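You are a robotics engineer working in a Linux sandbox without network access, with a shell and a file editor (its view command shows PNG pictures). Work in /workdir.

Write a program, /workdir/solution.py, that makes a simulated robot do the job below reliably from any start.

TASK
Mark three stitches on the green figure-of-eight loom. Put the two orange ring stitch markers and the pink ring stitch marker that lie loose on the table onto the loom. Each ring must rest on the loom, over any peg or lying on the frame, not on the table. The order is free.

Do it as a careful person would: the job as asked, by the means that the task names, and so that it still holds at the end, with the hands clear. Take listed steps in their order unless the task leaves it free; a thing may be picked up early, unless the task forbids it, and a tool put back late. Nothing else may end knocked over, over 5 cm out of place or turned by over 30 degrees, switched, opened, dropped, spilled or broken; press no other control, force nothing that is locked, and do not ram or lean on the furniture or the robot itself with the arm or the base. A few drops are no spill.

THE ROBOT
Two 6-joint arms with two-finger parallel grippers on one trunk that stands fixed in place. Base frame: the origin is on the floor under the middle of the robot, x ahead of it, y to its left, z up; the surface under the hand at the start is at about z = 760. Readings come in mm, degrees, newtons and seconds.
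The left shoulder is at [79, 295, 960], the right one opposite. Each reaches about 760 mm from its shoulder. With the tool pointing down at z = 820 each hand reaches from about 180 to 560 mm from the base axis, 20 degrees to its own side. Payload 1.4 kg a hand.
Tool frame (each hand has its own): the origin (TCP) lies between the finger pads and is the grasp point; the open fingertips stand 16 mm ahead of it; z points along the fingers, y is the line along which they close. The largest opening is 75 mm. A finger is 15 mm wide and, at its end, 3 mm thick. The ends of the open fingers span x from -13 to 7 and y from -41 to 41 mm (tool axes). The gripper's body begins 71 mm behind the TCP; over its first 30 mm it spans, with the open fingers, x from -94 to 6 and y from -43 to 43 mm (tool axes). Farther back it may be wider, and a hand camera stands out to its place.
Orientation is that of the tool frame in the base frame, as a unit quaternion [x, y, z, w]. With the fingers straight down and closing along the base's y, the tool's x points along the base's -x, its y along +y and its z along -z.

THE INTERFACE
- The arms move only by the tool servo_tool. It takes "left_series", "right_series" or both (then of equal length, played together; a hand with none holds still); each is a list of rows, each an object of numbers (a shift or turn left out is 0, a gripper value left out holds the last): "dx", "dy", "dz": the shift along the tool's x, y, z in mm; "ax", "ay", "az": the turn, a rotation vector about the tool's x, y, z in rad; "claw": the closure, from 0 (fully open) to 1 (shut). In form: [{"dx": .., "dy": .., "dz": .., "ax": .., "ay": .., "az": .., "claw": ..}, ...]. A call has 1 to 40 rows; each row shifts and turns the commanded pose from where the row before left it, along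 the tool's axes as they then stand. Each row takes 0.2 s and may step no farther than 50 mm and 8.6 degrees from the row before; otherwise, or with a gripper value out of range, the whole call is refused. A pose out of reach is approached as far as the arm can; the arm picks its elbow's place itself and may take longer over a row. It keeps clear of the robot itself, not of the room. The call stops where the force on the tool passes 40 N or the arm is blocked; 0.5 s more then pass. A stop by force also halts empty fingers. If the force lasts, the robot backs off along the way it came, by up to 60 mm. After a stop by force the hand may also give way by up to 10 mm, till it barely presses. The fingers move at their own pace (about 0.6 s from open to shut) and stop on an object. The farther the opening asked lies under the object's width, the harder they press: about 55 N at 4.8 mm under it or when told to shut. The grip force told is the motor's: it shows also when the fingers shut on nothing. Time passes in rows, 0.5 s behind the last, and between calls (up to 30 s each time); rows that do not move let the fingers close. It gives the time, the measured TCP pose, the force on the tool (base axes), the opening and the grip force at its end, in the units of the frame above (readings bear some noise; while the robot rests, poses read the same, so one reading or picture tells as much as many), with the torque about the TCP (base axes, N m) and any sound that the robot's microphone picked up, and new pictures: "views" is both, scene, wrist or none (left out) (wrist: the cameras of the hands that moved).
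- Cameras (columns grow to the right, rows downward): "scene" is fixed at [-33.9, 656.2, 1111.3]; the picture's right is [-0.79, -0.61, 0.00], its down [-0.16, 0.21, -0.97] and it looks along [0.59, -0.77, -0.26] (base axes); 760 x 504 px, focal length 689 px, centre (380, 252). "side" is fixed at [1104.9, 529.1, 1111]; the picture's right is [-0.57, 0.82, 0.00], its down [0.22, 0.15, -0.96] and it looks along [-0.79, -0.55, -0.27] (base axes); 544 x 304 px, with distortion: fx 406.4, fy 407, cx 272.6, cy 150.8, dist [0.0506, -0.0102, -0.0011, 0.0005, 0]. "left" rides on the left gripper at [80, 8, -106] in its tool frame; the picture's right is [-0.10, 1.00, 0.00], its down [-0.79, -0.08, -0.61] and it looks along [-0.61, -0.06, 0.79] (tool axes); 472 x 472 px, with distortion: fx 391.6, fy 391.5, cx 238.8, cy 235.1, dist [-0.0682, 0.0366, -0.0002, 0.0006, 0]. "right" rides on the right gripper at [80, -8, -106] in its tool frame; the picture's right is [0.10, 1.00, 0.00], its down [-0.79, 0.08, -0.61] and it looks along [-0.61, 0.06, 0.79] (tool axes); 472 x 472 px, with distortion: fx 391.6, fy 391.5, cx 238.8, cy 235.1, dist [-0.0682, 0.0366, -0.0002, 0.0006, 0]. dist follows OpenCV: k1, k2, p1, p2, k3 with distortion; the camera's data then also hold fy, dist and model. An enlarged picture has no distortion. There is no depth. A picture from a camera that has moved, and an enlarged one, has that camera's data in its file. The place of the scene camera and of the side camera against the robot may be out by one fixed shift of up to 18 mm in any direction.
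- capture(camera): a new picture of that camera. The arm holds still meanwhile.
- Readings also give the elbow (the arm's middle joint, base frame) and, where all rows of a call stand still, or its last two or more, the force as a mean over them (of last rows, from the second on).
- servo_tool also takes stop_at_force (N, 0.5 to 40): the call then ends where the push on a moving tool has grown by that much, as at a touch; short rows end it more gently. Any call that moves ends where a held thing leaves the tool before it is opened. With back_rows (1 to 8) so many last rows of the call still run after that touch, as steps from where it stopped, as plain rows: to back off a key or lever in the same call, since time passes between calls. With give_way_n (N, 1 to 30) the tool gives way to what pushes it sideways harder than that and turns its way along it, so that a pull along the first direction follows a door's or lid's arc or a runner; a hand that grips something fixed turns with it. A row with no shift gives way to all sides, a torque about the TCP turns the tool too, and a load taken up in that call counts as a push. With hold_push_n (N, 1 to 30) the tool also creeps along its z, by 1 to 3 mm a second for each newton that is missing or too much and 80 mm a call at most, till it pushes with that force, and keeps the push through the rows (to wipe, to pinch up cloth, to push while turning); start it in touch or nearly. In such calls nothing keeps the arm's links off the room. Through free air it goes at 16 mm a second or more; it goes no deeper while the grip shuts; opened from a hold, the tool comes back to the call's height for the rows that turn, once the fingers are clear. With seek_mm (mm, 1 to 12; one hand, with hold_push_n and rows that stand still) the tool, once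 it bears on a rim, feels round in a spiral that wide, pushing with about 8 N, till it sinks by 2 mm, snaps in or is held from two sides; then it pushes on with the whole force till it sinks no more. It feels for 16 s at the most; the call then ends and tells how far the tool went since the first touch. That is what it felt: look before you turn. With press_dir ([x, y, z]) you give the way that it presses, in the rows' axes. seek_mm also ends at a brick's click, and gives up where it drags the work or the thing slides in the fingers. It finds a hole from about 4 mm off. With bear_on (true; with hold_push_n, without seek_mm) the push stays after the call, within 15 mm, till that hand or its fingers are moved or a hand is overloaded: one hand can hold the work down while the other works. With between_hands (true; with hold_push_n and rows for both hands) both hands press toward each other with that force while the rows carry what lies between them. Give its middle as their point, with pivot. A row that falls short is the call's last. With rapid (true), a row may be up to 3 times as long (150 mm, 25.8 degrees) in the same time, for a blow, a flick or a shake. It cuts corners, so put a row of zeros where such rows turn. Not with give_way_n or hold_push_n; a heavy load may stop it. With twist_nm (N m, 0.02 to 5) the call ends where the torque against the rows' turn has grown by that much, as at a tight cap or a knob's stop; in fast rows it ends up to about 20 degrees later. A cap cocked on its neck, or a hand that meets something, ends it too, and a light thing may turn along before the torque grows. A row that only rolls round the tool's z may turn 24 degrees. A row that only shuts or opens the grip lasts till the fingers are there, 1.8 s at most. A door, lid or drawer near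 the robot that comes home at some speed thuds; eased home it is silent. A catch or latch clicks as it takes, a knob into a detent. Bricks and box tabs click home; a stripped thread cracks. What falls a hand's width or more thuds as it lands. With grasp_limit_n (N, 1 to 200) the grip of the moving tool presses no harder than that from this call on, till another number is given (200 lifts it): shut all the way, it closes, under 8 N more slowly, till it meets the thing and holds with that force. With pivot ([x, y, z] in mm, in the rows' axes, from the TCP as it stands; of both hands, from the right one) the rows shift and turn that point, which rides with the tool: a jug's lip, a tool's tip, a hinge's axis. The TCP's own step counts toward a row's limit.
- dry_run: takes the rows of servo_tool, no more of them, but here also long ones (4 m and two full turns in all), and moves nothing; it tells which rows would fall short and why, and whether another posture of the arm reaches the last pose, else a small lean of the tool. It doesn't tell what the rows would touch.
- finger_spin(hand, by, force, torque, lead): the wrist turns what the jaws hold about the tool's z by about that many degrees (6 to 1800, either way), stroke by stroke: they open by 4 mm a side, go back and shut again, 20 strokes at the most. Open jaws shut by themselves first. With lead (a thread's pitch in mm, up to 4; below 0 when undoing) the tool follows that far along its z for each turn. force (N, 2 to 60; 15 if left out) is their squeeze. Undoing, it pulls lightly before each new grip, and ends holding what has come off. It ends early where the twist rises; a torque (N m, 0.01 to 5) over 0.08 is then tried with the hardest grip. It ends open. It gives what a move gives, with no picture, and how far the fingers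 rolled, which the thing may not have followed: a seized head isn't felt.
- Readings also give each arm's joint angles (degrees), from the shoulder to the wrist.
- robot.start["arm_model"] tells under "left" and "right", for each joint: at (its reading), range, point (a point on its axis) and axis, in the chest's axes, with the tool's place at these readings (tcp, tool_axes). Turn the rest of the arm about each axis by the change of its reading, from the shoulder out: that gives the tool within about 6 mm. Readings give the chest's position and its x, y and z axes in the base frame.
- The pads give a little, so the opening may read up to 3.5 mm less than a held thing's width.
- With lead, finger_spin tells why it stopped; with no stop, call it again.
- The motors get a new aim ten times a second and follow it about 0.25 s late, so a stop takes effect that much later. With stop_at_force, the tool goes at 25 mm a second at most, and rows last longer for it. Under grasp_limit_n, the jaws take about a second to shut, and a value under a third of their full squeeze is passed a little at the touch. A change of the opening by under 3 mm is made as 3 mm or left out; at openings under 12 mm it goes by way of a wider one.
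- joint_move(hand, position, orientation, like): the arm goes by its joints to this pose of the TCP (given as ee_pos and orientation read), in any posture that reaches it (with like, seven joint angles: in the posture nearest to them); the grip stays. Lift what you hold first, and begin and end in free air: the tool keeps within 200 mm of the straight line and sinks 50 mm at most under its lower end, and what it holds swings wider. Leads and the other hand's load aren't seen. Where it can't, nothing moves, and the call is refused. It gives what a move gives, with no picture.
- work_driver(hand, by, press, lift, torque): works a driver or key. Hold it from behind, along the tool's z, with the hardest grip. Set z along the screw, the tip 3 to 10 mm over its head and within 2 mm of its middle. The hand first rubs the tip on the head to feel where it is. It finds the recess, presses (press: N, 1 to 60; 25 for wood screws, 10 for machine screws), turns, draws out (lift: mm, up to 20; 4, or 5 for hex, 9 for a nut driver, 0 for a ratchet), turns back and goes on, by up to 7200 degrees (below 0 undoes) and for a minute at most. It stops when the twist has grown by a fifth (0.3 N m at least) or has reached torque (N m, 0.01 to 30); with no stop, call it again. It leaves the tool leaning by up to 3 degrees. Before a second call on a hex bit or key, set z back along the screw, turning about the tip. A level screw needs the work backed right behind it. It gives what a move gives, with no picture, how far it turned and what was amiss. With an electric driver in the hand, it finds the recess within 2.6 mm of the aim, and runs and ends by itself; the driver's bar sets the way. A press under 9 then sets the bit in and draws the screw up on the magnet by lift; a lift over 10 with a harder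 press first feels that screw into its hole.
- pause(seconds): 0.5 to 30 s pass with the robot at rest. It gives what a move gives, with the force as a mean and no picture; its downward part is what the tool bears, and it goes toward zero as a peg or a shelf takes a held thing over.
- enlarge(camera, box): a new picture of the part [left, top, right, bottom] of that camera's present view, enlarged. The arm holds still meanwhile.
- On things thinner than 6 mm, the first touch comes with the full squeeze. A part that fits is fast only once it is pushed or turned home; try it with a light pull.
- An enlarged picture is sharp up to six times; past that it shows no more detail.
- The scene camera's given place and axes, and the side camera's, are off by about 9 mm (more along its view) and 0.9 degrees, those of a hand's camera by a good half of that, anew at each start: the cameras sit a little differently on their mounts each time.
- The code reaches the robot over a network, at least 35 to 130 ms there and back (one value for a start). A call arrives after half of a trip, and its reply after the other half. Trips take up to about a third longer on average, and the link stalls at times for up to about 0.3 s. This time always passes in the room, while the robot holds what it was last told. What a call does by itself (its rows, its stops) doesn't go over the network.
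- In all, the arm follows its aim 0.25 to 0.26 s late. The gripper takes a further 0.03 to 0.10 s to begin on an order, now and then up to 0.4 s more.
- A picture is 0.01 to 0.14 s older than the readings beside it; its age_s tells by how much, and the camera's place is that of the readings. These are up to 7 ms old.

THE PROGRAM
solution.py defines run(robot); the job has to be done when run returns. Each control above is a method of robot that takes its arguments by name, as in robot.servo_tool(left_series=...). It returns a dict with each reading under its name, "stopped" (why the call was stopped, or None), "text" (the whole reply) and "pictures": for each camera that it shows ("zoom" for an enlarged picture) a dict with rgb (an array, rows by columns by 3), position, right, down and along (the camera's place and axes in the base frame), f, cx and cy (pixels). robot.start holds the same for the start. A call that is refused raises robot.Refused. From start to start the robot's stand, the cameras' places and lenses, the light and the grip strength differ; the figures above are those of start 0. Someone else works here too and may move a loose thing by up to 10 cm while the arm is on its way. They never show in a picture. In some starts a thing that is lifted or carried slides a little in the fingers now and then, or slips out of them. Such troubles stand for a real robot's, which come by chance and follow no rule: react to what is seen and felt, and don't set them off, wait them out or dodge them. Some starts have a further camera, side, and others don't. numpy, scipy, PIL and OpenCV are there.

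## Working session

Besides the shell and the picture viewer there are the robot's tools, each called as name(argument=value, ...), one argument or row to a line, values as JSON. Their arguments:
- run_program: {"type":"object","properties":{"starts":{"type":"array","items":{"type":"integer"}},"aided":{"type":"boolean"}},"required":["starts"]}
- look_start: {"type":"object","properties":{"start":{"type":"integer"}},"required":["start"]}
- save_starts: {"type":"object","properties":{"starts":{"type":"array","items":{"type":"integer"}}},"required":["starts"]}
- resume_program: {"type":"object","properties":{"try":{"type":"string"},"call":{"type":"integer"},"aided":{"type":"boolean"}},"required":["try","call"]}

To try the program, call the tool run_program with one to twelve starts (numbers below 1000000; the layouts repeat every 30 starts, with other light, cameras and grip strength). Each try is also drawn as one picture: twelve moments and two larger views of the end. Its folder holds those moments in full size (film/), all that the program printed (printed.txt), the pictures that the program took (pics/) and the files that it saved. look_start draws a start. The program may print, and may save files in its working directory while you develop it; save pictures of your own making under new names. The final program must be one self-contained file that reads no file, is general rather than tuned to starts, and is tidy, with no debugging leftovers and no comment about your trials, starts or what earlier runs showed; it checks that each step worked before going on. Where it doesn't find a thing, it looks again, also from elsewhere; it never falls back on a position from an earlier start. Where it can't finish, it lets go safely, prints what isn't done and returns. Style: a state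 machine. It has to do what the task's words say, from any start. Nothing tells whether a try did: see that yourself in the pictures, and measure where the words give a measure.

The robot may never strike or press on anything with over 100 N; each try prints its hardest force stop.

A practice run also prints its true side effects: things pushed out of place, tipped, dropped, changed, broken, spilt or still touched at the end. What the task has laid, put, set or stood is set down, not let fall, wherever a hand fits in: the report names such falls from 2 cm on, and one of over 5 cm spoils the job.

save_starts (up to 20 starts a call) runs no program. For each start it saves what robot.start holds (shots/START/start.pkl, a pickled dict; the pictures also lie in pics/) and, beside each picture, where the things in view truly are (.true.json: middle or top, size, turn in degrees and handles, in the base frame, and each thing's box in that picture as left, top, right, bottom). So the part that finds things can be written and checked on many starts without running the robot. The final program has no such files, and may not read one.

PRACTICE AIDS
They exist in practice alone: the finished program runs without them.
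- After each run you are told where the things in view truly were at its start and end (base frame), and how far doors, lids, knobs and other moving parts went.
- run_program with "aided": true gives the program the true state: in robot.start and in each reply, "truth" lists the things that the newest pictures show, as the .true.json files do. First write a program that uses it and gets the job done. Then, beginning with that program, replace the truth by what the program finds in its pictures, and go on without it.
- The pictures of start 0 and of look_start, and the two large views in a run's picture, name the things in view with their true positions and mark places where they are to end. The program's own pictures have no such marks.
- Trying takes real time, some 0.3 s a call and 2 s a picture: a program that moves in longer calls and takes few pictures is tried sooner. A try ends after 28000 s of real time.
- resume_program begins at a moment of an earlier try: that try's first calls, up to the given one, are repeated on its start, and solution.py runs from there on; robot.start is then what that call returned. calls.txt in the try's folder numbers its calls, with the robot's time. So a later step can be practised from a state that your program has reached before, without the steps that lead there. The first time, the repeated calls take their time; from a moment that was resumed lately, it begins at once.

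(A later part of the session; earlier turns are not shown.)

View /workdir/view/a.png

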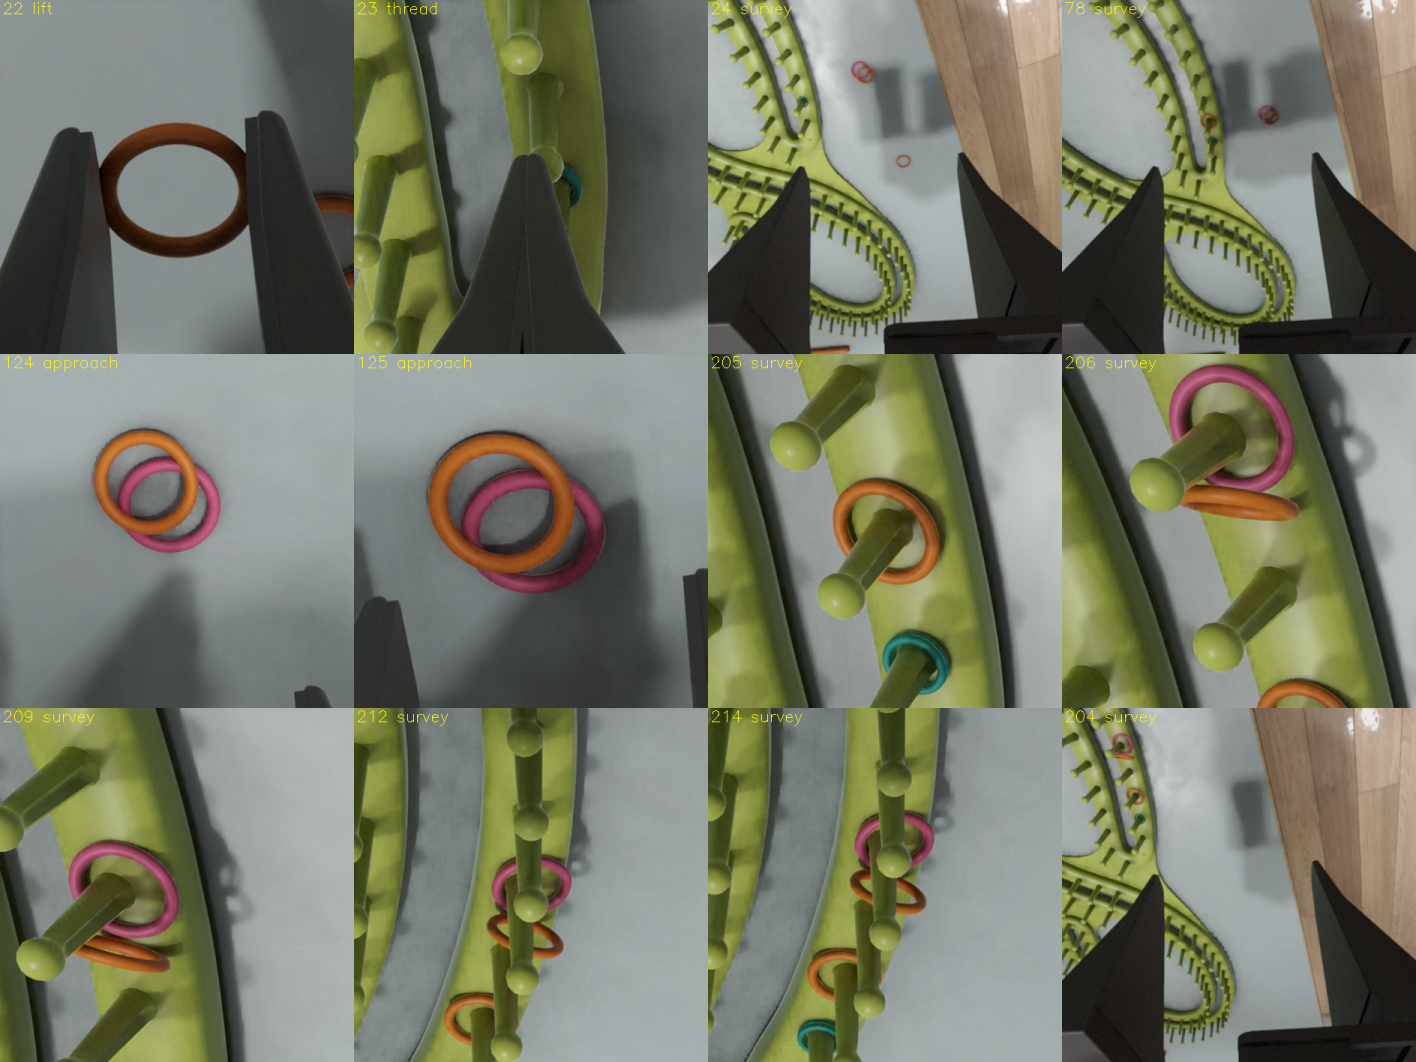

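```bash
cd /workdir && cat src/main.py
```

```text
"""Puts the loose orange and pink ring stitch markers over pegs of the green loom.

One hand at a time does the work, guided by its own camera. The ring's known size gives
depth, the rings on the table give the true vertical, and the pegs are found by their
ball heads. Lengths are in mm, angles in rad, places in the base frame.
"""
from collections import Counter
from dataclasses import dataclass, replace

import cv2
import numpy as np
from scipy import ndimage
from scipy.optimize import least_squares
from scipy.spatial.transform import Rotation

WANTED = Counter(orange=2, pink=1)

TABLE_Z = 760.0                 # first guess; measured on the rings
RING_R, TUBE_R = 6.0, 0.88      # a ring's centre line and its wire
HEAD_R, HEAD_Z = 2.55, 32.0     # a peg's ball and its height over the table
RAIL_Z = 11.0                   # the frame that carries the pegs
PITCH = (15.0, 20.0)            # least and greatest distance of neighbouring pegs

UP = np.array([0.0, 0.0, 1.0])
TIP = np.array([0.0, 0.0, 16.0])    # between the fingers' ends, in the tool frame
OPEN_GAP, RELEASE_GAP = 75.0, 22.0
GRIP_N = 10.0
SURVEY_Z, MAP_Z, HOVER_Z, CARRY_Z = 105.0, 70.0, 50.0, 43.0     # fingertips over the table
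MAX_PICKS, MAX_MAPS = 14, 8

# Against friction, each joint's command has to lie this far from the middle of its dead band.
DEAD_BAND = np.radians([0.18, 0.72, 0.24, 0.2, 0.18, 0.26])
DEAD_BAND_MIDDLE = np.radians([0.0, -0.15, 0.0, 0.0, 0.0, 0.0])


class OutOfReach(Exception):
    """The arm has no posture for the pose that was asked for."""


# ---------------------------------------------------------------- geometry

def turn(vector):
    return Rotation.from_rotvec(vector).as_matrix()


def turn_of(matrix):
    return Rotation.from_matrix(matrix).as_rotvec()


def down(yaw):
    """The tool's axes with the fingers straight down and its -x heading along yaw."""
    return turn(UP * yaw) @ np.diag([-1.0, 1.0, -1.0])


def wrap(angle):
    return (angle + np.pi) % (2 * np.pi) - np.pi


def unit(vector):
    return vector / np.linalg.norm(vector, axis=-1, keepdims=True)


def apart(a, b):
    """Horizontal distance."""
    return np.linalg.norm((np.asarray(a) - b)[..., :2], axis=-1)


def at_height(point, z):
    return np.array([point[0], point[1], z])


def across(normal):
    first = unit(np.cross([0.0, 1.0, 0.0] if abs(normal[1]) < 0.9 else [1.0, 0.0, 0.0], normal))
    return first, np.cross(normal, first)


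def circle(centre, radius, normal=UP, count=36):
    first, second = across(normal)
    angle = np.linspace(0, 2 * np.pi, count, endpoint=False)[:, None]
    return centre + radius * (np.cos(angle) * first + np.sin(angle) * second)


def grid(centre, half, step, normal=UP):
    first, second = across(normal)
    ticks = np.arange(-round(half / step), round(half / step) + 1) * step
    return centre + ticks[None, :, None] * first + ticks[:, None, None] * second


def clearance(points, tip, yaw, back, inner, outer):
    """Least distance of the points from the two fingers, seen from above."""
    if len(points) == 0:
        return np.inf
    local = (points - tip) @ down(yaw)
    x, y = local[:, 0], abs(local[:, 1])
    return np.hypot(x - x.clip(-back, 6), y - y.clip(inner, outer)).min()


# ---------------------------------------------------------------- pictures

def redness(rgb):
    return (rgb[..., 0] - rgb[..., 1]) / (rgb[..., 0] + rgb[..., 1] + 30)


def is_green(rgb):
    return ((rgb[..., 1] - rgb[..., 2]) / (rgb[..., 1] + rgb[..., 2] + 20) > 0.18) & (redness(rgb) < 0.04)


def sample(image, pixels):
    pixels = pixels.astype(np.float32)
    flat = pixels.ndim == 2
    values = cv2.remap(image, pixels[None] if flat else pixels, None, cv2.INTER_LINEAR,
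                       borderMode=cv2.BORDER_REPLICATE)
    return values[0] if flat else values


class View:
    """A picture with its camera's place; axes holds right, down and along as columns."""

    def __init__(self, picture, position=None, axes=None):
        if position is None:
            position = picture["position"]
            axes = np.stack([picture[name] for name in ("right", "down", "along")], 1)
        self.position, self.axes = position, axes
        self.rgb = picture["rgb"].astype(np.float32)
        self.size = np.array(self.rgb.shape[1::-1])
        self.focal = np.array([picture["f"], picture.get("fy", picture["f"])])
        self.centre = np.array([picture["cx"], picture["cy"]])
        self.dist = np.asarray(picture.get("dist", np.zeros(5)), float)

    def project(self, points):
        local = (points - self.position) @ self.axes
        x, y = local[..., 0] / local[..., 2], local[..., 1] / local[..., 2]
        if self.dist.any():
            k1, k2, p1, p2, k3 = self.dist[:5]
            r = x * x + y * y
            gain = 1 + r * (k1 + r * (k2 + r * k3))
            x, y = (x * gain + 2 * p1 * x * y + p2 * (r + 2 * x * x),
                    y * gain + p1 * (r + 2 * y * y) + 2 * p2 * x * y)
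        return self.centre + self.focal * np.stack([x, y], -1)

    def rays(self, pixels):
        scaled = (np.asarray(pixels, float) - self.centre) / self.focal
        flat = cv2.undistortPoints(scaled.reshape(-1, 1, 2), np.eye(3), self.dist).reshape(scaled.shape)
        return unit(flat @ self.axes[:, :2].T + self.axes[:, 2])

    def on_plane(self, pixels, z):
        rays = self.rays(pixels)
        return self.position + rays * (z - self.position[2]) / np.minimum(rays[..., 2:], -0.05)

    def sees(self, points, margin=0.0):
        pixels = self.project(points)
        ahead = unit(points - self.position) @ self.axes[:, 2] > 0.7
        return ahead & ((pixels >= margin) & (pixels <= self.size - 1 - margin)).all(-1)

    def scale(self, point):
        """Pixels per mm at the point."""
        return self.focal[0] / max((point - self.position) @ self.axes[:, 2], 50.0)

    def slant(self, points):
        """Angle between the line of sight and the vertical."""
        return np.arccos(unit(self.position - points)[..., 2])

    def smooth(self, sigma=1.0):
        return cv2.GaussianBlur(self.rgb, (0, 0), sigma)

    def green_at(self, points):
        return is_green(sample(self.smooth(), self.project(points))) & self.sees(points)


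# ---------------------------------------------------------------- rings

@dataclass
class Ring:
    centre: np.ndarray
    normal: np.ndarray
    cover: float                    # the share of the circle that was seen
    colour: str
    green_inside: float
    green_around: float
    obstacles: np.ndarray = None    # the loom nearby, relative to the centre

    @property
    def tilt(self):
        return np.arccos(min(1.0, abs(self.normal[2])))


def ring_spots(view, centre, half, normal=UP, least=0.02):
    """Places on a plane where the picture shows a reddish circle of a ring's size, best first."""
    points = grid(centre, half + 12, 1.0, normal)
    red = redness(view.smooth(max(0.6, 0.4 * view.scale(centre))))
    plane = cv2.GaussianBlur(sample(red, view.project(points)) * view.sees(points), (0, 0), 0.8)

    def shifted(radius, angle):
        shift = np.float32([[1, 0, -radius * np.cos(angle)], [0, 1, -radius * np.sin(angle)]])
        return cv2.warpAffine(plane, shift, plane.shape[::-1])

    votes = [shifted(RING_R, angle) - np.maximum(shifted(RING_R - 5, angle), shifted(RING_R + 5, angle))
             for angle in np.linspace(0, 2 * np.pi, 12, endpoint=False)]
    score = np.sort(votes, 0)[2:8].mean(0)
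    peaks = (score == ndimage.maximum_filter(score, 11)) & (score > least)
    peaks &= np.linalg.norm(points - centre, axis=-1) <= half
    return points[peaks][np.argsort(-score[peaks])]


def peak(curves, low, high):
    """Place and height of each curve's highest point between low and high."""
    index = np.arange(curves.shape[1])
    allowed = (index >= np.reshape(low, (-1, 1))) & (index <= np.reshape(high, (-1, 1)))
    best = np.where(allowed, curves, -np.inf).argmax(1).clip(1, len(index) - 2)
    before, top, after = (curves[np.arange(len(curves)), best + step] for step in (-1, 0, 1))
    return best + np.clip(0.5 * (before - after) / np.minimum(before - 2 * top + after, -1e-9), -1, 1), top


def wire_offsets(red, outline, width, span):
    """How far the wire's middle lies off an outline, in pixels, and how distinct its edges are."""
    fine = 10
    tangent = (np.roll(outline, -1, 0) - np.roll(outline, 1, 0)) / 2
    outward = unit(tangent[:, ::-1] * [1, -1])
    middle = int((span + 2) * fine)
    line = (np.arange(-middle, middle + 1) / fine * width)[None, :, None] * outward[:, None]
    profile = np.mean([sample(red, (outline + k * tangent)[:, None] + line) for k in np.linspace(-0.4, 0.4, 5)], 0)
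    slope = ndimage.gaussian_filter1d(profile, max(1.0, fine / width), axis=1, order=1)
    rise, fall = slope[:, :-2 * fine], -slope[:, 2 * fine:]
    start, _ = peak(np.minimum(rise, fall) + 0.25 * (rise + fall),
                    middle - fine - span * fine, middle - fine + span * fine)
    first, rising = peak(slope, start - 3, start + 3)
    second, falling = peak(-slope, start + 2 * fine - 3, start + 2 * fine + 3)
    return outward, ((first + second) / 2 - middle) / fine * width, np.minimum(rising, falling)


def fit_ring(view, centre, normal):
    """Fits a ring of the known size to the wire's edges, starting from a rough pose."""
    red = view.rgb[..., 0] - view.rgb[..., 1]

    def moved(step):
        first, second = across(normal)
        return centre + step[:3], unit(normal + step[3] * first + step[4] * second)

    def outline(step):
        place, axis = moved(step)
        points = circle(np.zeros(3), RING_R, normal, 90)
        return view.project(place + points @ turn(np.cross(normal, axis)).T)

    for span in (3.0, 1.5, 0.6, 0.4):
        scale, step = view.scale(centre), np.zeros(5)
        start = outline(step)
        outward, offset, strength = wire_offsets(red, start, TUBE_R * scale, span)
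        distinct = strength >= min(0.15 * np.percentile(strength, 85), strength.max())

        def miss(step):
            return (((outline(step) - start) * outward).sum(1) - offset) / scale

        for _ in range(4):
            error = miss(step)
            slopes = np.stack([(miss(step + 1e-3 * axis) - error) / 1e-3 for axis in np.eye(5)], 1)
            spread = max(1.5 * np.median(abs(error[distinct])), 0.01)
            weighted = slopes.T * distinct / (1 + (error / (2 * spread)) ** 2)
            step = step - np.linalg.solve(weighted @ slopes + np.diag([1e-4] * 3 + [1e-2] * 2), weighted @ error)
        error = miss(step)
        centre, normal = moved(step)

    smooth = view.smooth()
    inside, wire, outside = (sample(smooth, view.project(circle(centre, RING_R + shift, normal, 90)))
                             for shift in (-2.5, 0.0, 2.5))
    reddish = redness(wire) - np.maximum(redness(inside), redness(outside)) > 0.05
    cover = min((distinct & (abs(error) < 0.15)).mean(), reddish.mean())
    r, g, b = np.median(wire[reddish] if reddish.any() else wire, 0)
    return Ring(centre, normal, cover, "pink" if b - g > -0.12 * (r - g) else "orange",
                is_green(inside).mean(), is_green(outside).mean())


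def ring_near(view, guess, slack, depth_slack, normals=(UP,)):
    """The ring that the picture shows near the guess, or None."""
    fits = (fit_ring(view, spot, normal) for normal in normals
            for spot in ring_spots(view, guess, slack, normal, 0.01)[:2])
    best = None
    for ring in fits:
        if ring.cover > 0.5 and abs(ring.centre[2] - guess[2]) < depth_slack:
            if best is None or ring.cover > best.cover:
                best = ring
            if best.cover > 0.75:
                break
    return best


# ---------------------------------------------------------------- pegs

@dataclass
class Peg:
    head: np.ndarray
    yaw: float              # the fingers pass on both sides of the row at this heading
    others: np.ndarray      # the heads around it, relative to its own
    strain: float = 0.0
    rough: bool = False     # seen only from too far off to tell it from its neighbours later


def edge_field(view, scale):
    """Direction of the colour edges as a doubled angle, nearly independent of their contrast."""
    image = np.log(view.smooth(max(0.8, 0.07 * scale)) + 12)
    gx, gy = cv2.Sobel(image, -1, 1, 0) / 8, cv2.Sobel(image, -1, 0, 1) / 8
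    tensor = np.stack([(gx * gx - gy * gy).sum(2), (2 * gx * gy).sum(2), (gx * gx + gy * gy).sum(2)], -1)
    tensor = cv2.GaussianBlur(tensor, (0, 0), max(0.8, 0.08 * scale))
    return tensor[..., :2] / (tensor[..., 2:] + 3 * np.median(tensor[..., 2]) + 1e-7)


def head_scores(view, field, points):
    """How well the edges outline a peg's ball at each of the points: 1 at best."""
    sight = unit(points - view.position)
    right = unit(np.cross(view.axes[:, 1], sight))
    middle = view.project(points)
    a = view.project(points + HEAD_R * right) - middle
    b = view.project(points + HEAD_R * np.cross(sight, right)) - middle
    angles = np.linspace(0, 2 * np.pi, 40, endpoint=False)
    total = sum(sample(field, middle + np.cos(t) * a + np.sin(t) * b) @ np.float32([np.cos(2 * t), np.sin(2 * t)])
                for t in angles)
    return total / len(angles)


def find_heads(views, z):
    """The peg heads at height z that the views show."""
    found = []
    for view in views:
        points = view.on_plane(np.stack(np.meshgrid(*map(np.arange, view.size)), -1), z)
        scale = view.scale(view.on_plane(view.size / 2, z))
        score = head_scores(view, edge_field(view, scale), points)
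        peaks = (score == ndimage.maximum_filter(score, int(4 * scale))) & (score > 0.55)
        found += [(value, head) for value, head in zip(score[peaks], points[peaks])
                  if view.sees(head, HEAD_R * scale) and view.slant(head) > 0.22
                  and view.green_at(circle(head, 1.5)).mean() > 0.5]
    heads = []
    for _, head in sorted(found, key=lambda pair: -pair[0]):
        if all(apart(head, other) > 13.5 for other in heads):
            heads.append(head)
    return np.array(heads)


def pegs_among(heads):
    """The heads that stand in a row, each with the headings at which the fingers get past the others."""
    pegs = []
    for head in heads:
        others = (heads - head)[apart(heads, head) > 0]
        distance = apart(others, 0)
        beside = others[(distance > PITCH[0]) & (distance < PITCH[1])]
        for neighbour in beside:
            yaw = np.arctan2(neighbour[1], neighbour[0])
            in_row = (unit(beside) @ unit(neighbour) < -0.93).any()
            if in_row and clearance(others, np.zeros(3), yaw, 29, RING_R + TUBE_R, 18) > HEAD_R + 1.5:
                pegs.append(Peg(head, yaw, others[distance < 45]))
    return pegs


def track_peg(view, peg, slack):
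    """Where the peg's head is now, from the fit of it and its neighbours to the picture, or None."""
    step = 0.125
    field = edge_field(view, view.scale(peg.head))
< truncated lines 357-658 >
...king has still to visit
        self.loose, self.placed = [], []
        self.pegs, self.mapped = [], []
        self.ring = self.peg = self.pick_yaw = self.pick_gap = None
        self.picks = self.hand_changes = self.mishaps = 0

    def run(self):
        state = self.prepare
        while state:
            try:
                state = state()
            except (OutOfReach, self.robot.Refused) as error:
                print(f"{state.__name__} failed: {error!r}")
                self.mishaps += 1
                if state == self.finish:
                    return
                state = self.recover if self.mishaps < 8 else self.finish

    @property
    def missing(self):
        return WANTED - Counter(ring.colour for ring in self.placed)

    def note_loom(self, view):
        points = grid(at_height(view.on_plane(view.size / 2, self.hand.table), self.hand.table + RAIL_Z), 400, 5.0)
        green = ndimage.binary_opening(view.green_at(points), np.ones((2, 2)))
        if green.any():
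            self.loom = points[green]

    def on_loom(self, ring):
        """Whether the ring is clear of the table on the frame, or lies wholly on one of its low plates."""
        lowest = ring.centre[2] - RING_R * np.sin(ring.tilt) - TUBE_R - self.hand.table
        green = (ring.green_inside, ring.green_around)
        return max(green) > 0.15 if lowest > RAIL_Z / 2 else min(green) > 0.9 and ring.tilt < 0.3

    # -- finding things

    def prepare(self):
        """Gets a first idea from the start pictures and chooses the hand that is nearer to the rings."""
        for name in ("scene", "left", "right"):
            view = View(self.robot.start["pictures"][name])
            self.note_loom(view)
            if name != "scene":
                centre = view.on_plane(view.size / 2, TABLE_Z + TUBE_R)
                self.hints += list(ring_spots(view, centre, 320, least=0.035)[:3])
        if self.hints and len(self.loom):
            focus = np.median(self.hints, 0)
            if apart(self.idle.chain.base, focus) < apart(self.hand.chain.base, focus):
                self.hand, self.idle = self.idle, self.hand
        self.idle.park()
        return self.begin_round

    def begin_round(self):
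        """Lays out a round of looking: first where rings were seen, then ever farther around."""
        known = self.hints or list(self.loom) or [self.hand.tip]
        middle = at_height(np.mean(known, 0), self.hand.table)
        around = grid(middle, 360, 90).reshape(-1, 3)
        around = around[(around[:, 0] > 200) & (apart(around, middle) > 0)]
        self.viewpoints = [middle, *self.hints, *around[np.argsort(apart(around, middle))]]
        self.loose, self.placed = [], []
        return self.survey

    def survey(self):
        """Looks from one viewpoint after the other until every ring is accounted for."""
        hand, seen = self.hand, self.loose + self.placed
        if len(seen) >= WANTED.total() or not self.viewpoints:
            self.hints = [ring.centre for ring in seen] or self.hints
            print(f"{len(self.placed)} on the loom, {len(self.loose)} loose")
            return self.plan if self.missing else self.finish
        focus = self.viewpoints.pop(0)
        if any(apart(ring.centre, focus) < 10 for ring in seen) or not hand.look_at(focus, SURVEY_Z):
            return self.survey
        if not hand.calibrated:
            hand.calibrate()
        elif hand.gap < OPEN_GAP - 5:
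            hand.grip(OPEN_GAP)
        if hand.calibrated:
            self.take_stock(at_height(focus, hand.table + TUBE_R))
        return self.survey

    def take_stock(self, focus):
        hand, picture = self.hand, self.hand.capture()
        view = hand.view(picture)
        guesses = [*ring_spots(view, focus, 170)[:6], *(hint for hint in self.hints if view.sees(hint, 15))]
        for pixel, z in [(view.project(guess), guess[2] - hand.table) for guess in guesses]:
            seen = self.loose + self.placed
            guess = hand.view(picture).on_plane(pixel, hand.table + z)
            if len(seen) >= WANTED.total() or any(apart(ring.centre, guess) < 10 for ring in seen):
                continue
            ring = hand.find_ring(guess, 9)
            if ring is None or any(apart(other.centre, ring.centre) < 10 for other in seen):
                continue
            nearby = grid(at_height(ring.centre, hand.table + 2), 50, 1.5)
            ring.obstacles = nearby[hand.view(picture).green_at(nearby)] - ring.centre
            (self.placed if self.on_loom(ring) else self.loose).append(ring)
        self.note_loom(hand.view(picture))

    def map_pegs(self):
        """Finds the free pegs around the chosen one, or else in the nearest part of the loom not yet searched."""
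        hand, places = self.hand, self.loom
        for done in self.mapped:
            places = places[apart(places, done) > 55]
        if len(self.mapped) >= MAX_MAPS or not (self.peg or len(places)):
            return self.change_hand
        if self.peg:
            focus, yaw = self.peg.head, self.peg.yaw
        else:
            focus, yaw = places[apart(places, self.ring.centre).argmin()], hand.yaw
        self.mapped.append(focus)
        self.pegs = []
        if not hand.look_at(focus, MAP_Z, yaw):
            return self.plan
        wide, z = hand.view(hand.capture()), hand.table + HEAD_Z
        green = is_green(wide.smooth())
        tiles = [hand.view(hand.enlarge([x, y], 140)) for y in (70, 175, 280) for x in (126, 236, 346)
                 if green[y - 55:y + 55, x - 55:x + 55].mean() > 0.12]
        for peg in pegs_among(find_heads(tiles, z)):
            foot = circle(at_height(peg.head, hand.table + RAIL_Z + 1), 3.6)
            peg.strain = hand.strain(peg.head, peg.yaw, RAIL_Z, CARRY_Z)
            peg.rough = apart(peg.head, hand.tip) + 45 * abs(wrap(peg.yaw - hand.yaw)) > 65
            if np.any([tile.green_at(foot) for tile in tiles], 0).mean() > 0.85:
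                self.pegs.append(peg)
        return self.plan

    # -- deciding

    def plan(self):
        """Chooses the next ring, the peg for it and the way to hold it."""
        rings = [ring for ring in self.loose if self.missing[ring.colour]]
        if self.picks >= MAX_PICKS:
            return self.finish
        if not rings:
            return self.change_hand
        for self.ring in sorted(rings, key=lambda ring: apart(ring.centre, self.hand.tip)):
            self.peg = min((peg for peg in self.pegs if self.peg_cost(peg) < np.inf), key=self.peg_cost, default=None)
            if self.peg is None or self.peg.rough:
                return self.map_pegs
            if self.choose_grasp():
                return self.approach
        return self.change_hand

    def peg_cost(self, peg):
        """Near pegs are best, in the row that faces the ring, in easy reach and with no marker beside them."""
        marker = min((apart(ring.centre, peg.head) for ring in self.placed), default=np.inf)
        if marker < 11:
            return np.inf
        side = down(peg.yaw)[:, 1]
        behind_a_row = (peg.others @ side * np.sign((self.ring.centre - peg.head) @ side) > 20).any()
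        return (apart(peg.head, self.ring.centre) / 2 + 70 * behind_a_row + 50 * (marker < 25) + 4 * peg.strain
                + 25 * peg.rough + 20 * abs(wrap(peg.yaw - self.hand.yaw)))

    def choose_grasp(self):
        """Sets the heading and opening that keep the fingers off the loom and the other rings."""
        ring = self.ring
        rings = np.array([point for other in self.loose if other is not ring
                          for point in circle(other.centre, RING_R + TUBE_R)])
        options = []
        for gap in (24, 19):
            for change in np.radians(np.arange(-170, 181, 10)):
                yaw = self.peg.yaw + change
                room = min(clearance(ring.obstacles, np.zeros(3), yaw, 36, RING_R, gap / 2 + 5),
                           clearance(rings, ring.centre, yaw, 8, RING_R, gap / 2 + 4))
                strain = self.hand.strain(ring.centre, yaw, 0, HOVER_Z) if room > 1.0 else np.inf
                options.append((max(0, 7 - room) + strain / 10 + abs(change) + (gap < 24), yaw, gap))
        cost, self.pick_yaw, self.pick_gap = min(options)
        return cost < np.inf

    def change_hand(self):
        """Hands the work over to the other arm, when this one can't see or reach what is left."""
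        self.hand_changes += 1
        if self.hand_changes > 2:
            return self.finish
        self.hand.park()
        self.hand, self.idle = self.idle, self.hand
        self.pegs, self.mapped = [], []
        print(f"changing to the {self.hand.side} hand")
        return self.begin_round

    # -- picking a ring up

    def approach(self):
        """Comes down over the ring in steps, each steered by a new look at it."""
        hand, centre = self.hand, self.ring.centre
        self.picks += 1
        hand.grip(self.pick_gap)
        hand.move(at_height(centre, hand.table + HOVER_Z), self.pick_yaw)
        heights, slack = [20, 9, 3], 14
        for _ in range(9):
            ring = hand.find_ring(centre, slack)
            if ring is None or apart(ring.centre, self.ring.centre) > 15:
                print("the ring is no longer where it was")
                return self.recover
            centre, slack = ring.centre, 7
            height = hand.tip[2] - hand.table
            if height > 25 or apart(centre, hand.tip) < (2.0 if height < 6 else 3.0):
                if not heights:
                    self.ring.centre = centre
                    return self.grasp
                height = heights.pop(0)
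            hand.move(at_height(centre, hand.table + max(height - 1, 3)), self.pick_yaw)
        return self.recover

    def grasp(self):
        """Sets the fingertips down on the table on both sides of the ring and closes them."""
        hand, centre = self.hand, self.ring.centre
        hand.move(at_height(centre, hand.table - 5), self.pick_yaw, pressing=True)
        ring = hand.find_ring(centre, 7, pressing=True)
        if ring is None or apart(ring.centre, hand.tip) > 4.5 or hand.tip[2] - ring.centre[2] > 1.5:
            print("the fingers are not down beside the ring")
            return self.recover
        hand.grip(0)
        if not hand.holds:
            print(f"missed the ring: the fingers are {hand.gap} mm apart")
            return self.recover
        return self.lift

    def lift(self):
        hand = self.hand
        hand.move(at_height(hand.tip, hand.table + CARRY_Z), self.pick_yaw)
        return self.fault_in_hand(hand.close_up(hand.tip, 30)) or self.carry

    def fault_in_hand(self, view):
        """The state that deals with a ring that is lost or askew in the fingers; None if it sits well."""
        if not self.hand.holds:
            print("the ring has left the fingers")
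            return self.recover
        ring = self.hand.held_ring(view)
        if ring is None or ring.tilt > 0.45:
            print("the ring does not sit level in the fingers")
            return self.put_back
        return None

    # -- putting it on its peg

    def carry(self):
        hand, peg = self.hand, self.peg
        peg.head = at_height(peg.head, hand.table + HEAD_Z)
        hand.move(at_height(peg.head + hand.tip - hand.carried().centre, hand.table + CARRY_Z), peg.yaw)
        return self.thread

    def thread(self):
        """Lowers the ring over the peg's head, steered by both in one picture."""
        hand, peg, slack = self.hand, self.peg, 7.5
        for _ in range(14):
            view = hand.close_up(hand.tip + 2 * hand.axes[:, 0], 46)
            fault = self.fault_in_hand(view)
            if fault:
                return fault
            head = track_peg(view, peg, slack)
            if head is None:
                print("the peg is not where it was")
                self.pegs, self.mapped = [], []
                return self.put_back
            peg.head, slack = head, 5.0
            ring = hand.carried().centre
            height, miss = ring[2] - head[2], apart(ring, head)
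            if height < -2.5:
                return self.lower if miss < RING_R else self.put_back
            if height > 7:
                goal = max(height - 4, 5.0)
            elif height > 2.5 and miss > 1.4:
                goal = 5.0 if miss < 3 else 8.0
            else:
                goal = height - 5
            hand.move(hand.tip + head + goal * UP - ring, peg.yaw)
        return self.put_back

    def lower(self):
        """Takes the ring down the peg's shaft until it is on the frame."""
        hand, peg = self.hand, self.peg
        seat = hand.table + RAIL_Z + TUBE_R
        for _ in range(5):
            ring = hand.carried().centre
            hand.move(hand.tip + at_height(peg.head, max(ring[2] - 8, seat)) - ring, peg.yaw)
            if not hand.holds:
                print("the ring has left the fingers")
                return self.recover
            if hand.carried().centre[2] < seat + 2.5:
                break
            view = hand.close_up(hand.tip + 2 * hand.axes[:, 0], 46)
            hand.held_ring(view)
            head = track_peg(view, peg, 4.0)
            peg.head = peg.head if head is None else head
        return self.release

    def release(self):
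        hand = self.hand
        hand.grip(RELEASE_GAP)
        self.hints = [hint for hint in self.hints if apart(hint, self.ring.centre) > 12]
        self.hints.append(at_height(self.peg.head, hand.table + RAIL_Z + TUBE_R))
        self.hand_changes = 0
        hand.rise(HOVER_Z)
        print(f"{self.ring.colour} ring set down over a peg")
        return self.begin_round

    # -- when something has gone wrong, and the end

    def put_back(self):
        """Lays the ring back where it came from, which also levels it."""
        hand = self.hand
        hand.rise(CARRY_Z)
        hand.move(at_height(self.ring.centre, hand.table + CARRY_Z), self.pick_yaw)
        hand.move(at_height(self.ring.centre, hand.table + 6), self.pick_yaw)
        hand.move(at_height(self.ring.centre, hand.table - 3), self.pick_yaw, pressing=True)
        hand.grip(self.pick_gap)
        return self.recover

    def recover(self):
        """Empties the hand, draws it straight up and looks at everything anew."""
        hand = self.hand
        if hand.holds:
            return self.put_back
        if hand.gap < 15:
            hand.grip(RELEASE_GAP)
        hand.rise(HOVER_Z)
        return self.begin_round

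    def finish(self):
        if self.missing:
            print("not done: " + " and ".join(f"{count} {colour}" for colour, count in self.missing.items())
                  + " ring marker(s) not on the loom")
        else:
            print("done: all three ring markers rest on the loom")
        if self.hand.holds:
            self.put_back()
        self.hand.park()
        return None


def run(robot):
    Job(robot).run()
```

```bash
cd /workdir && cat build.sh dev/dbg.py dev/showmap.py; ls; ls runs; nproc
```

```text
#!/bin/sh
cat /workdir/src/main.py /workdir/dev/dbg.py "$@" > /workdir/solution.py


# ======================= development wrapper (not part of the final program)
import pickle as _pk, traceback as _tb
np.set_printoptions(precision=2, suppress=True, linewidth=220)
_L = dict(pics=[], moves=[], fits=[], tracks=[], calls=[]); _F = open('trace.txt', 'w'); _S = dict(truth=None, t=0)
_print = print
def _t(*a): _print(*a, file=_F, flush=True)
def print(*a): _print(*a); _t('>>', *a)
def _rings(tr): return [t['centre'] + [t.get('tilt')] for t in tr or [] if t['name'].startswith('ring') and t['centre'][1] > -220]
class _R:
    def __init__(s, r): s.r = r; s.start = r.start; s.Refused = r.Refused; s.n = 0
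    def __getattr__(s, k):
        def f(**kw):
            rep = getattr(s.r, k)(**kw); s.n += 1
            if 't' in rep: _S['t'] = rep['t']; _S['rep'] = rep
            if rep.get('stopped'): _t('   STOPPED', rep['stopped'], '|', rep['text'][:600].replace('\n', ' ; '))
            if k in ('capture', 'enlarge'):
                h = _S['job'].hand; pic = dict(list(rep['pictures'].values())[0])
                ok, pic['jpg'] = cv2.imencode('.png', pic.pop('rgb'))
                v = h.view(h.lens)
                _L['pics'].append(dict(pic=pic, state=_S['state'], pos=v.position, axes=v.axes, tip=h.tip.copy(), tool=h.axes.copy(), table=h.table, gap=h.gap, call=s.n, truth=rep.get('truth')))
                _S['truth'] = rep.get('truth')
            return rep
        return f
def _wrap(obj, name, after):
    f = obj[name] if isinstance(obj, dict) else getattr(obj, name)
    def g(*a, **k):
        r = f(*a, **k); after(r, *a, **k); return r
    if isinstance(obj, dict): obj[name] = g
    else: setattr(obj, name, g)
def _mv(r, h, tip, yaw=None, pressing=False):
    rep = _S['rep']
    _t(f"   move t={_S['t']} {h.side[0]} to {tip} yaw {np.degrees(h.yaw):.0f} elb {np.degrees(h.joints[2]):.0f} err {h.tip - tip} tilt {np.degrees(h.axes[:2, 2])} F {rep[h.side + '_force']} gap {h.gap}", '' if r else 'STOP')
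    _L['moves'].append(dict(side=h.side, tip=tip, got=h.tip.copy(), q=h.joints.copy(), cmd=h.command.copy(), sent=_S.get('sent'), q0=_S.get('q0'), goal=h.posture(tip, h.yaw if yaw is None else yaw), ok=r, pressing=pressing, state=_S['state']))
def _rn(r, view, guess, slack, *a, **k):
    h = _S['job'].hand; i = len(_L['pics']) - 1
    if r is None: _t(f"   #{i} no ring near {guess}", _rings(_S['truth'])); return
    _t(f"   #{i} ring {r.centre} rel {h.axes.T @ (r.centre - h.tip)} n {np.degrees(h.axes.T @ r.normal)[:2]} cover {r.cover:.2f} {r.colour} green {r.green_inside:.2f} {r.green_around:.2f}",
       min(_rings(_S['truth']), key=lambda c: np.linalg.norm(c[:3] - r.centre), default=''))
def _tp(r, view, peg, slack):
    _L['tracks'].append(dict(i=len(_L['pics']) - 1, head=peg.head.copy(), others=peg.others, got=r, slack=slack))
    _t("      peg", r, 'shift', None if r is None else r - peg.head, 'off ring', None if r is None else _S['job'].hand.axes.T @ (r - _S['job'].hand.carried().centre), min(_rings(_S['truth']), key=lambda c: np.linalg.norm(c[:3] - _S['job'].hand.tip), default=''))
_f0 = Hand.follow
def _fol(h, c):
    _S['sent'] = np.array(c); _S['q0'] = h.joints.copy(); return _f0(h, c)
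Hand.follow = _fol
_wrap(Hand, 'move', _mv); _wrap(globals(), 'ring_near', _rn); _wrap(globals(), 'track_peg', _tp)
_wrap(Hand, 'grip', lambda r, h, gap: _t(f"   grip {gap} -> {h.gap} {_S['rep'][h.side + '_grasp_force']}"))
_wrap(Hand, 'calibrate', lambda r, h: _t('   calibrated', h.calibrated, h.camera_place))
_wrap(globals(), 'pegs_among', lambda r, heads: (_L.setdefault('maps', []).append((len(_L['pics']), heads)), _t('   heads', heads[:, :2].round().tolist() if len(heads) else [], 'pegs', [(p.head[:2].round().tolist(), round(np.degrees(p.yaw))) for p in r])))
def _state(name):
    f = getattr(Job, name)
    def g(self):
        _S['state'] = name; _t(f"{name} call {self.robot.n} table {self.hand.table:.1f} lean {np.degrees(self.hand.lean)}"); return f(self)
    g.__name__ = name; setattr(Job, name, g)
for _n in 'prepare begin_round survey map_pegs plan change_hand approach grasp lift carry thread lower release put_back recover finish'.split():
    if hasattr(Job, _n): _state(_n)
def run(robot):
    job = _S['job'] = Job(_R(robot))
    try:
        _hook(job) if '_hook' in globals() else None
        job.run()
    except Exception:
        print(_tb.format_exc())
    _pk.dump(_L, open('log.pkl', 'wb'))
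    _print('calls', job.robot.n, 'pics', len(_L['pics']), 't', _S['t'])
import sys,pickle;sys.path.insert(0,'/workdir/src')
from main import *
def load(run):
    L=pickle.load(open(f'/workdir/runs/{run}/log.pkl','rb'))
    for p in L['pics']:
        p['pic']['rgb']=cv2.imdecode(p['pic']['jpg'],1);p['view']=View(p['pic'],p['pos'],p['axes'])
    return L
def bgr(p,g=0.8): return (255*(p['pic']['rgb'][:,:,::-1]/255.)**g).astype(np.uint8).copy()
def sheet(ims,cols,size=None):
    if size: ims=[cv2.resize(i,(size,size),interpolation=cv2.INTER_AREA) for i in ims]
    while len(ims)%cols: ims.append(ims[0]*0)
    cv2.imwrite('/workdir/view/a.png',np.vstack([np.hstack(ims[i:i+cols]) for i in range(0,len(ims),cols)]))
if __name__=='__main__':
    L=load(sys.argv[1]);ims=[]
    if sys.argv[2]=='map':
        n,heads=L['maps'][int(sys.argv[3])];i=n-1
        while L['pics'][i-1]['state']=='map_pegs' and 'dist' not in L['pics'][i]['pic']: i-=1
        for k in range(i,n):
            p=L['pics'][k];im=bgr(p)
            for h in heads:
                if p['view'].sees(h): cv2.circle(im,tuple(p['view'].project(h).astype(int)),2,(0,0,255),-1)
            cv2.putText(im,str(k),(3,14),0,0.5,(0,255,255));ims.append(im)
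        sheet(ims,4,354)
    else:
        for k in map(int,sys.argv[4:]):
            im=bgr(L['pics'][k]);cv2.putText(im,f"{k} {L['pics'][k]['state']}",(3,18),0,0.7,(0,255,255));ims.append(im)
        sheet(ims,int(sys.argv[2]),int(sys.argv[3]))
build.sh
dev
pics
runs
shots
solution.py
src
start0
view
003_start0
004_start0
005_start0
006_start1
007_start1
008_start1
008_start4
009_start1
010_start0
010_start2
010_start3
010_start7
011_start1
012_start0
012_start1
012_start2
012_start3
013_start2
013_start4
013_start5
013_start6
013_start7
013_start8
2
```

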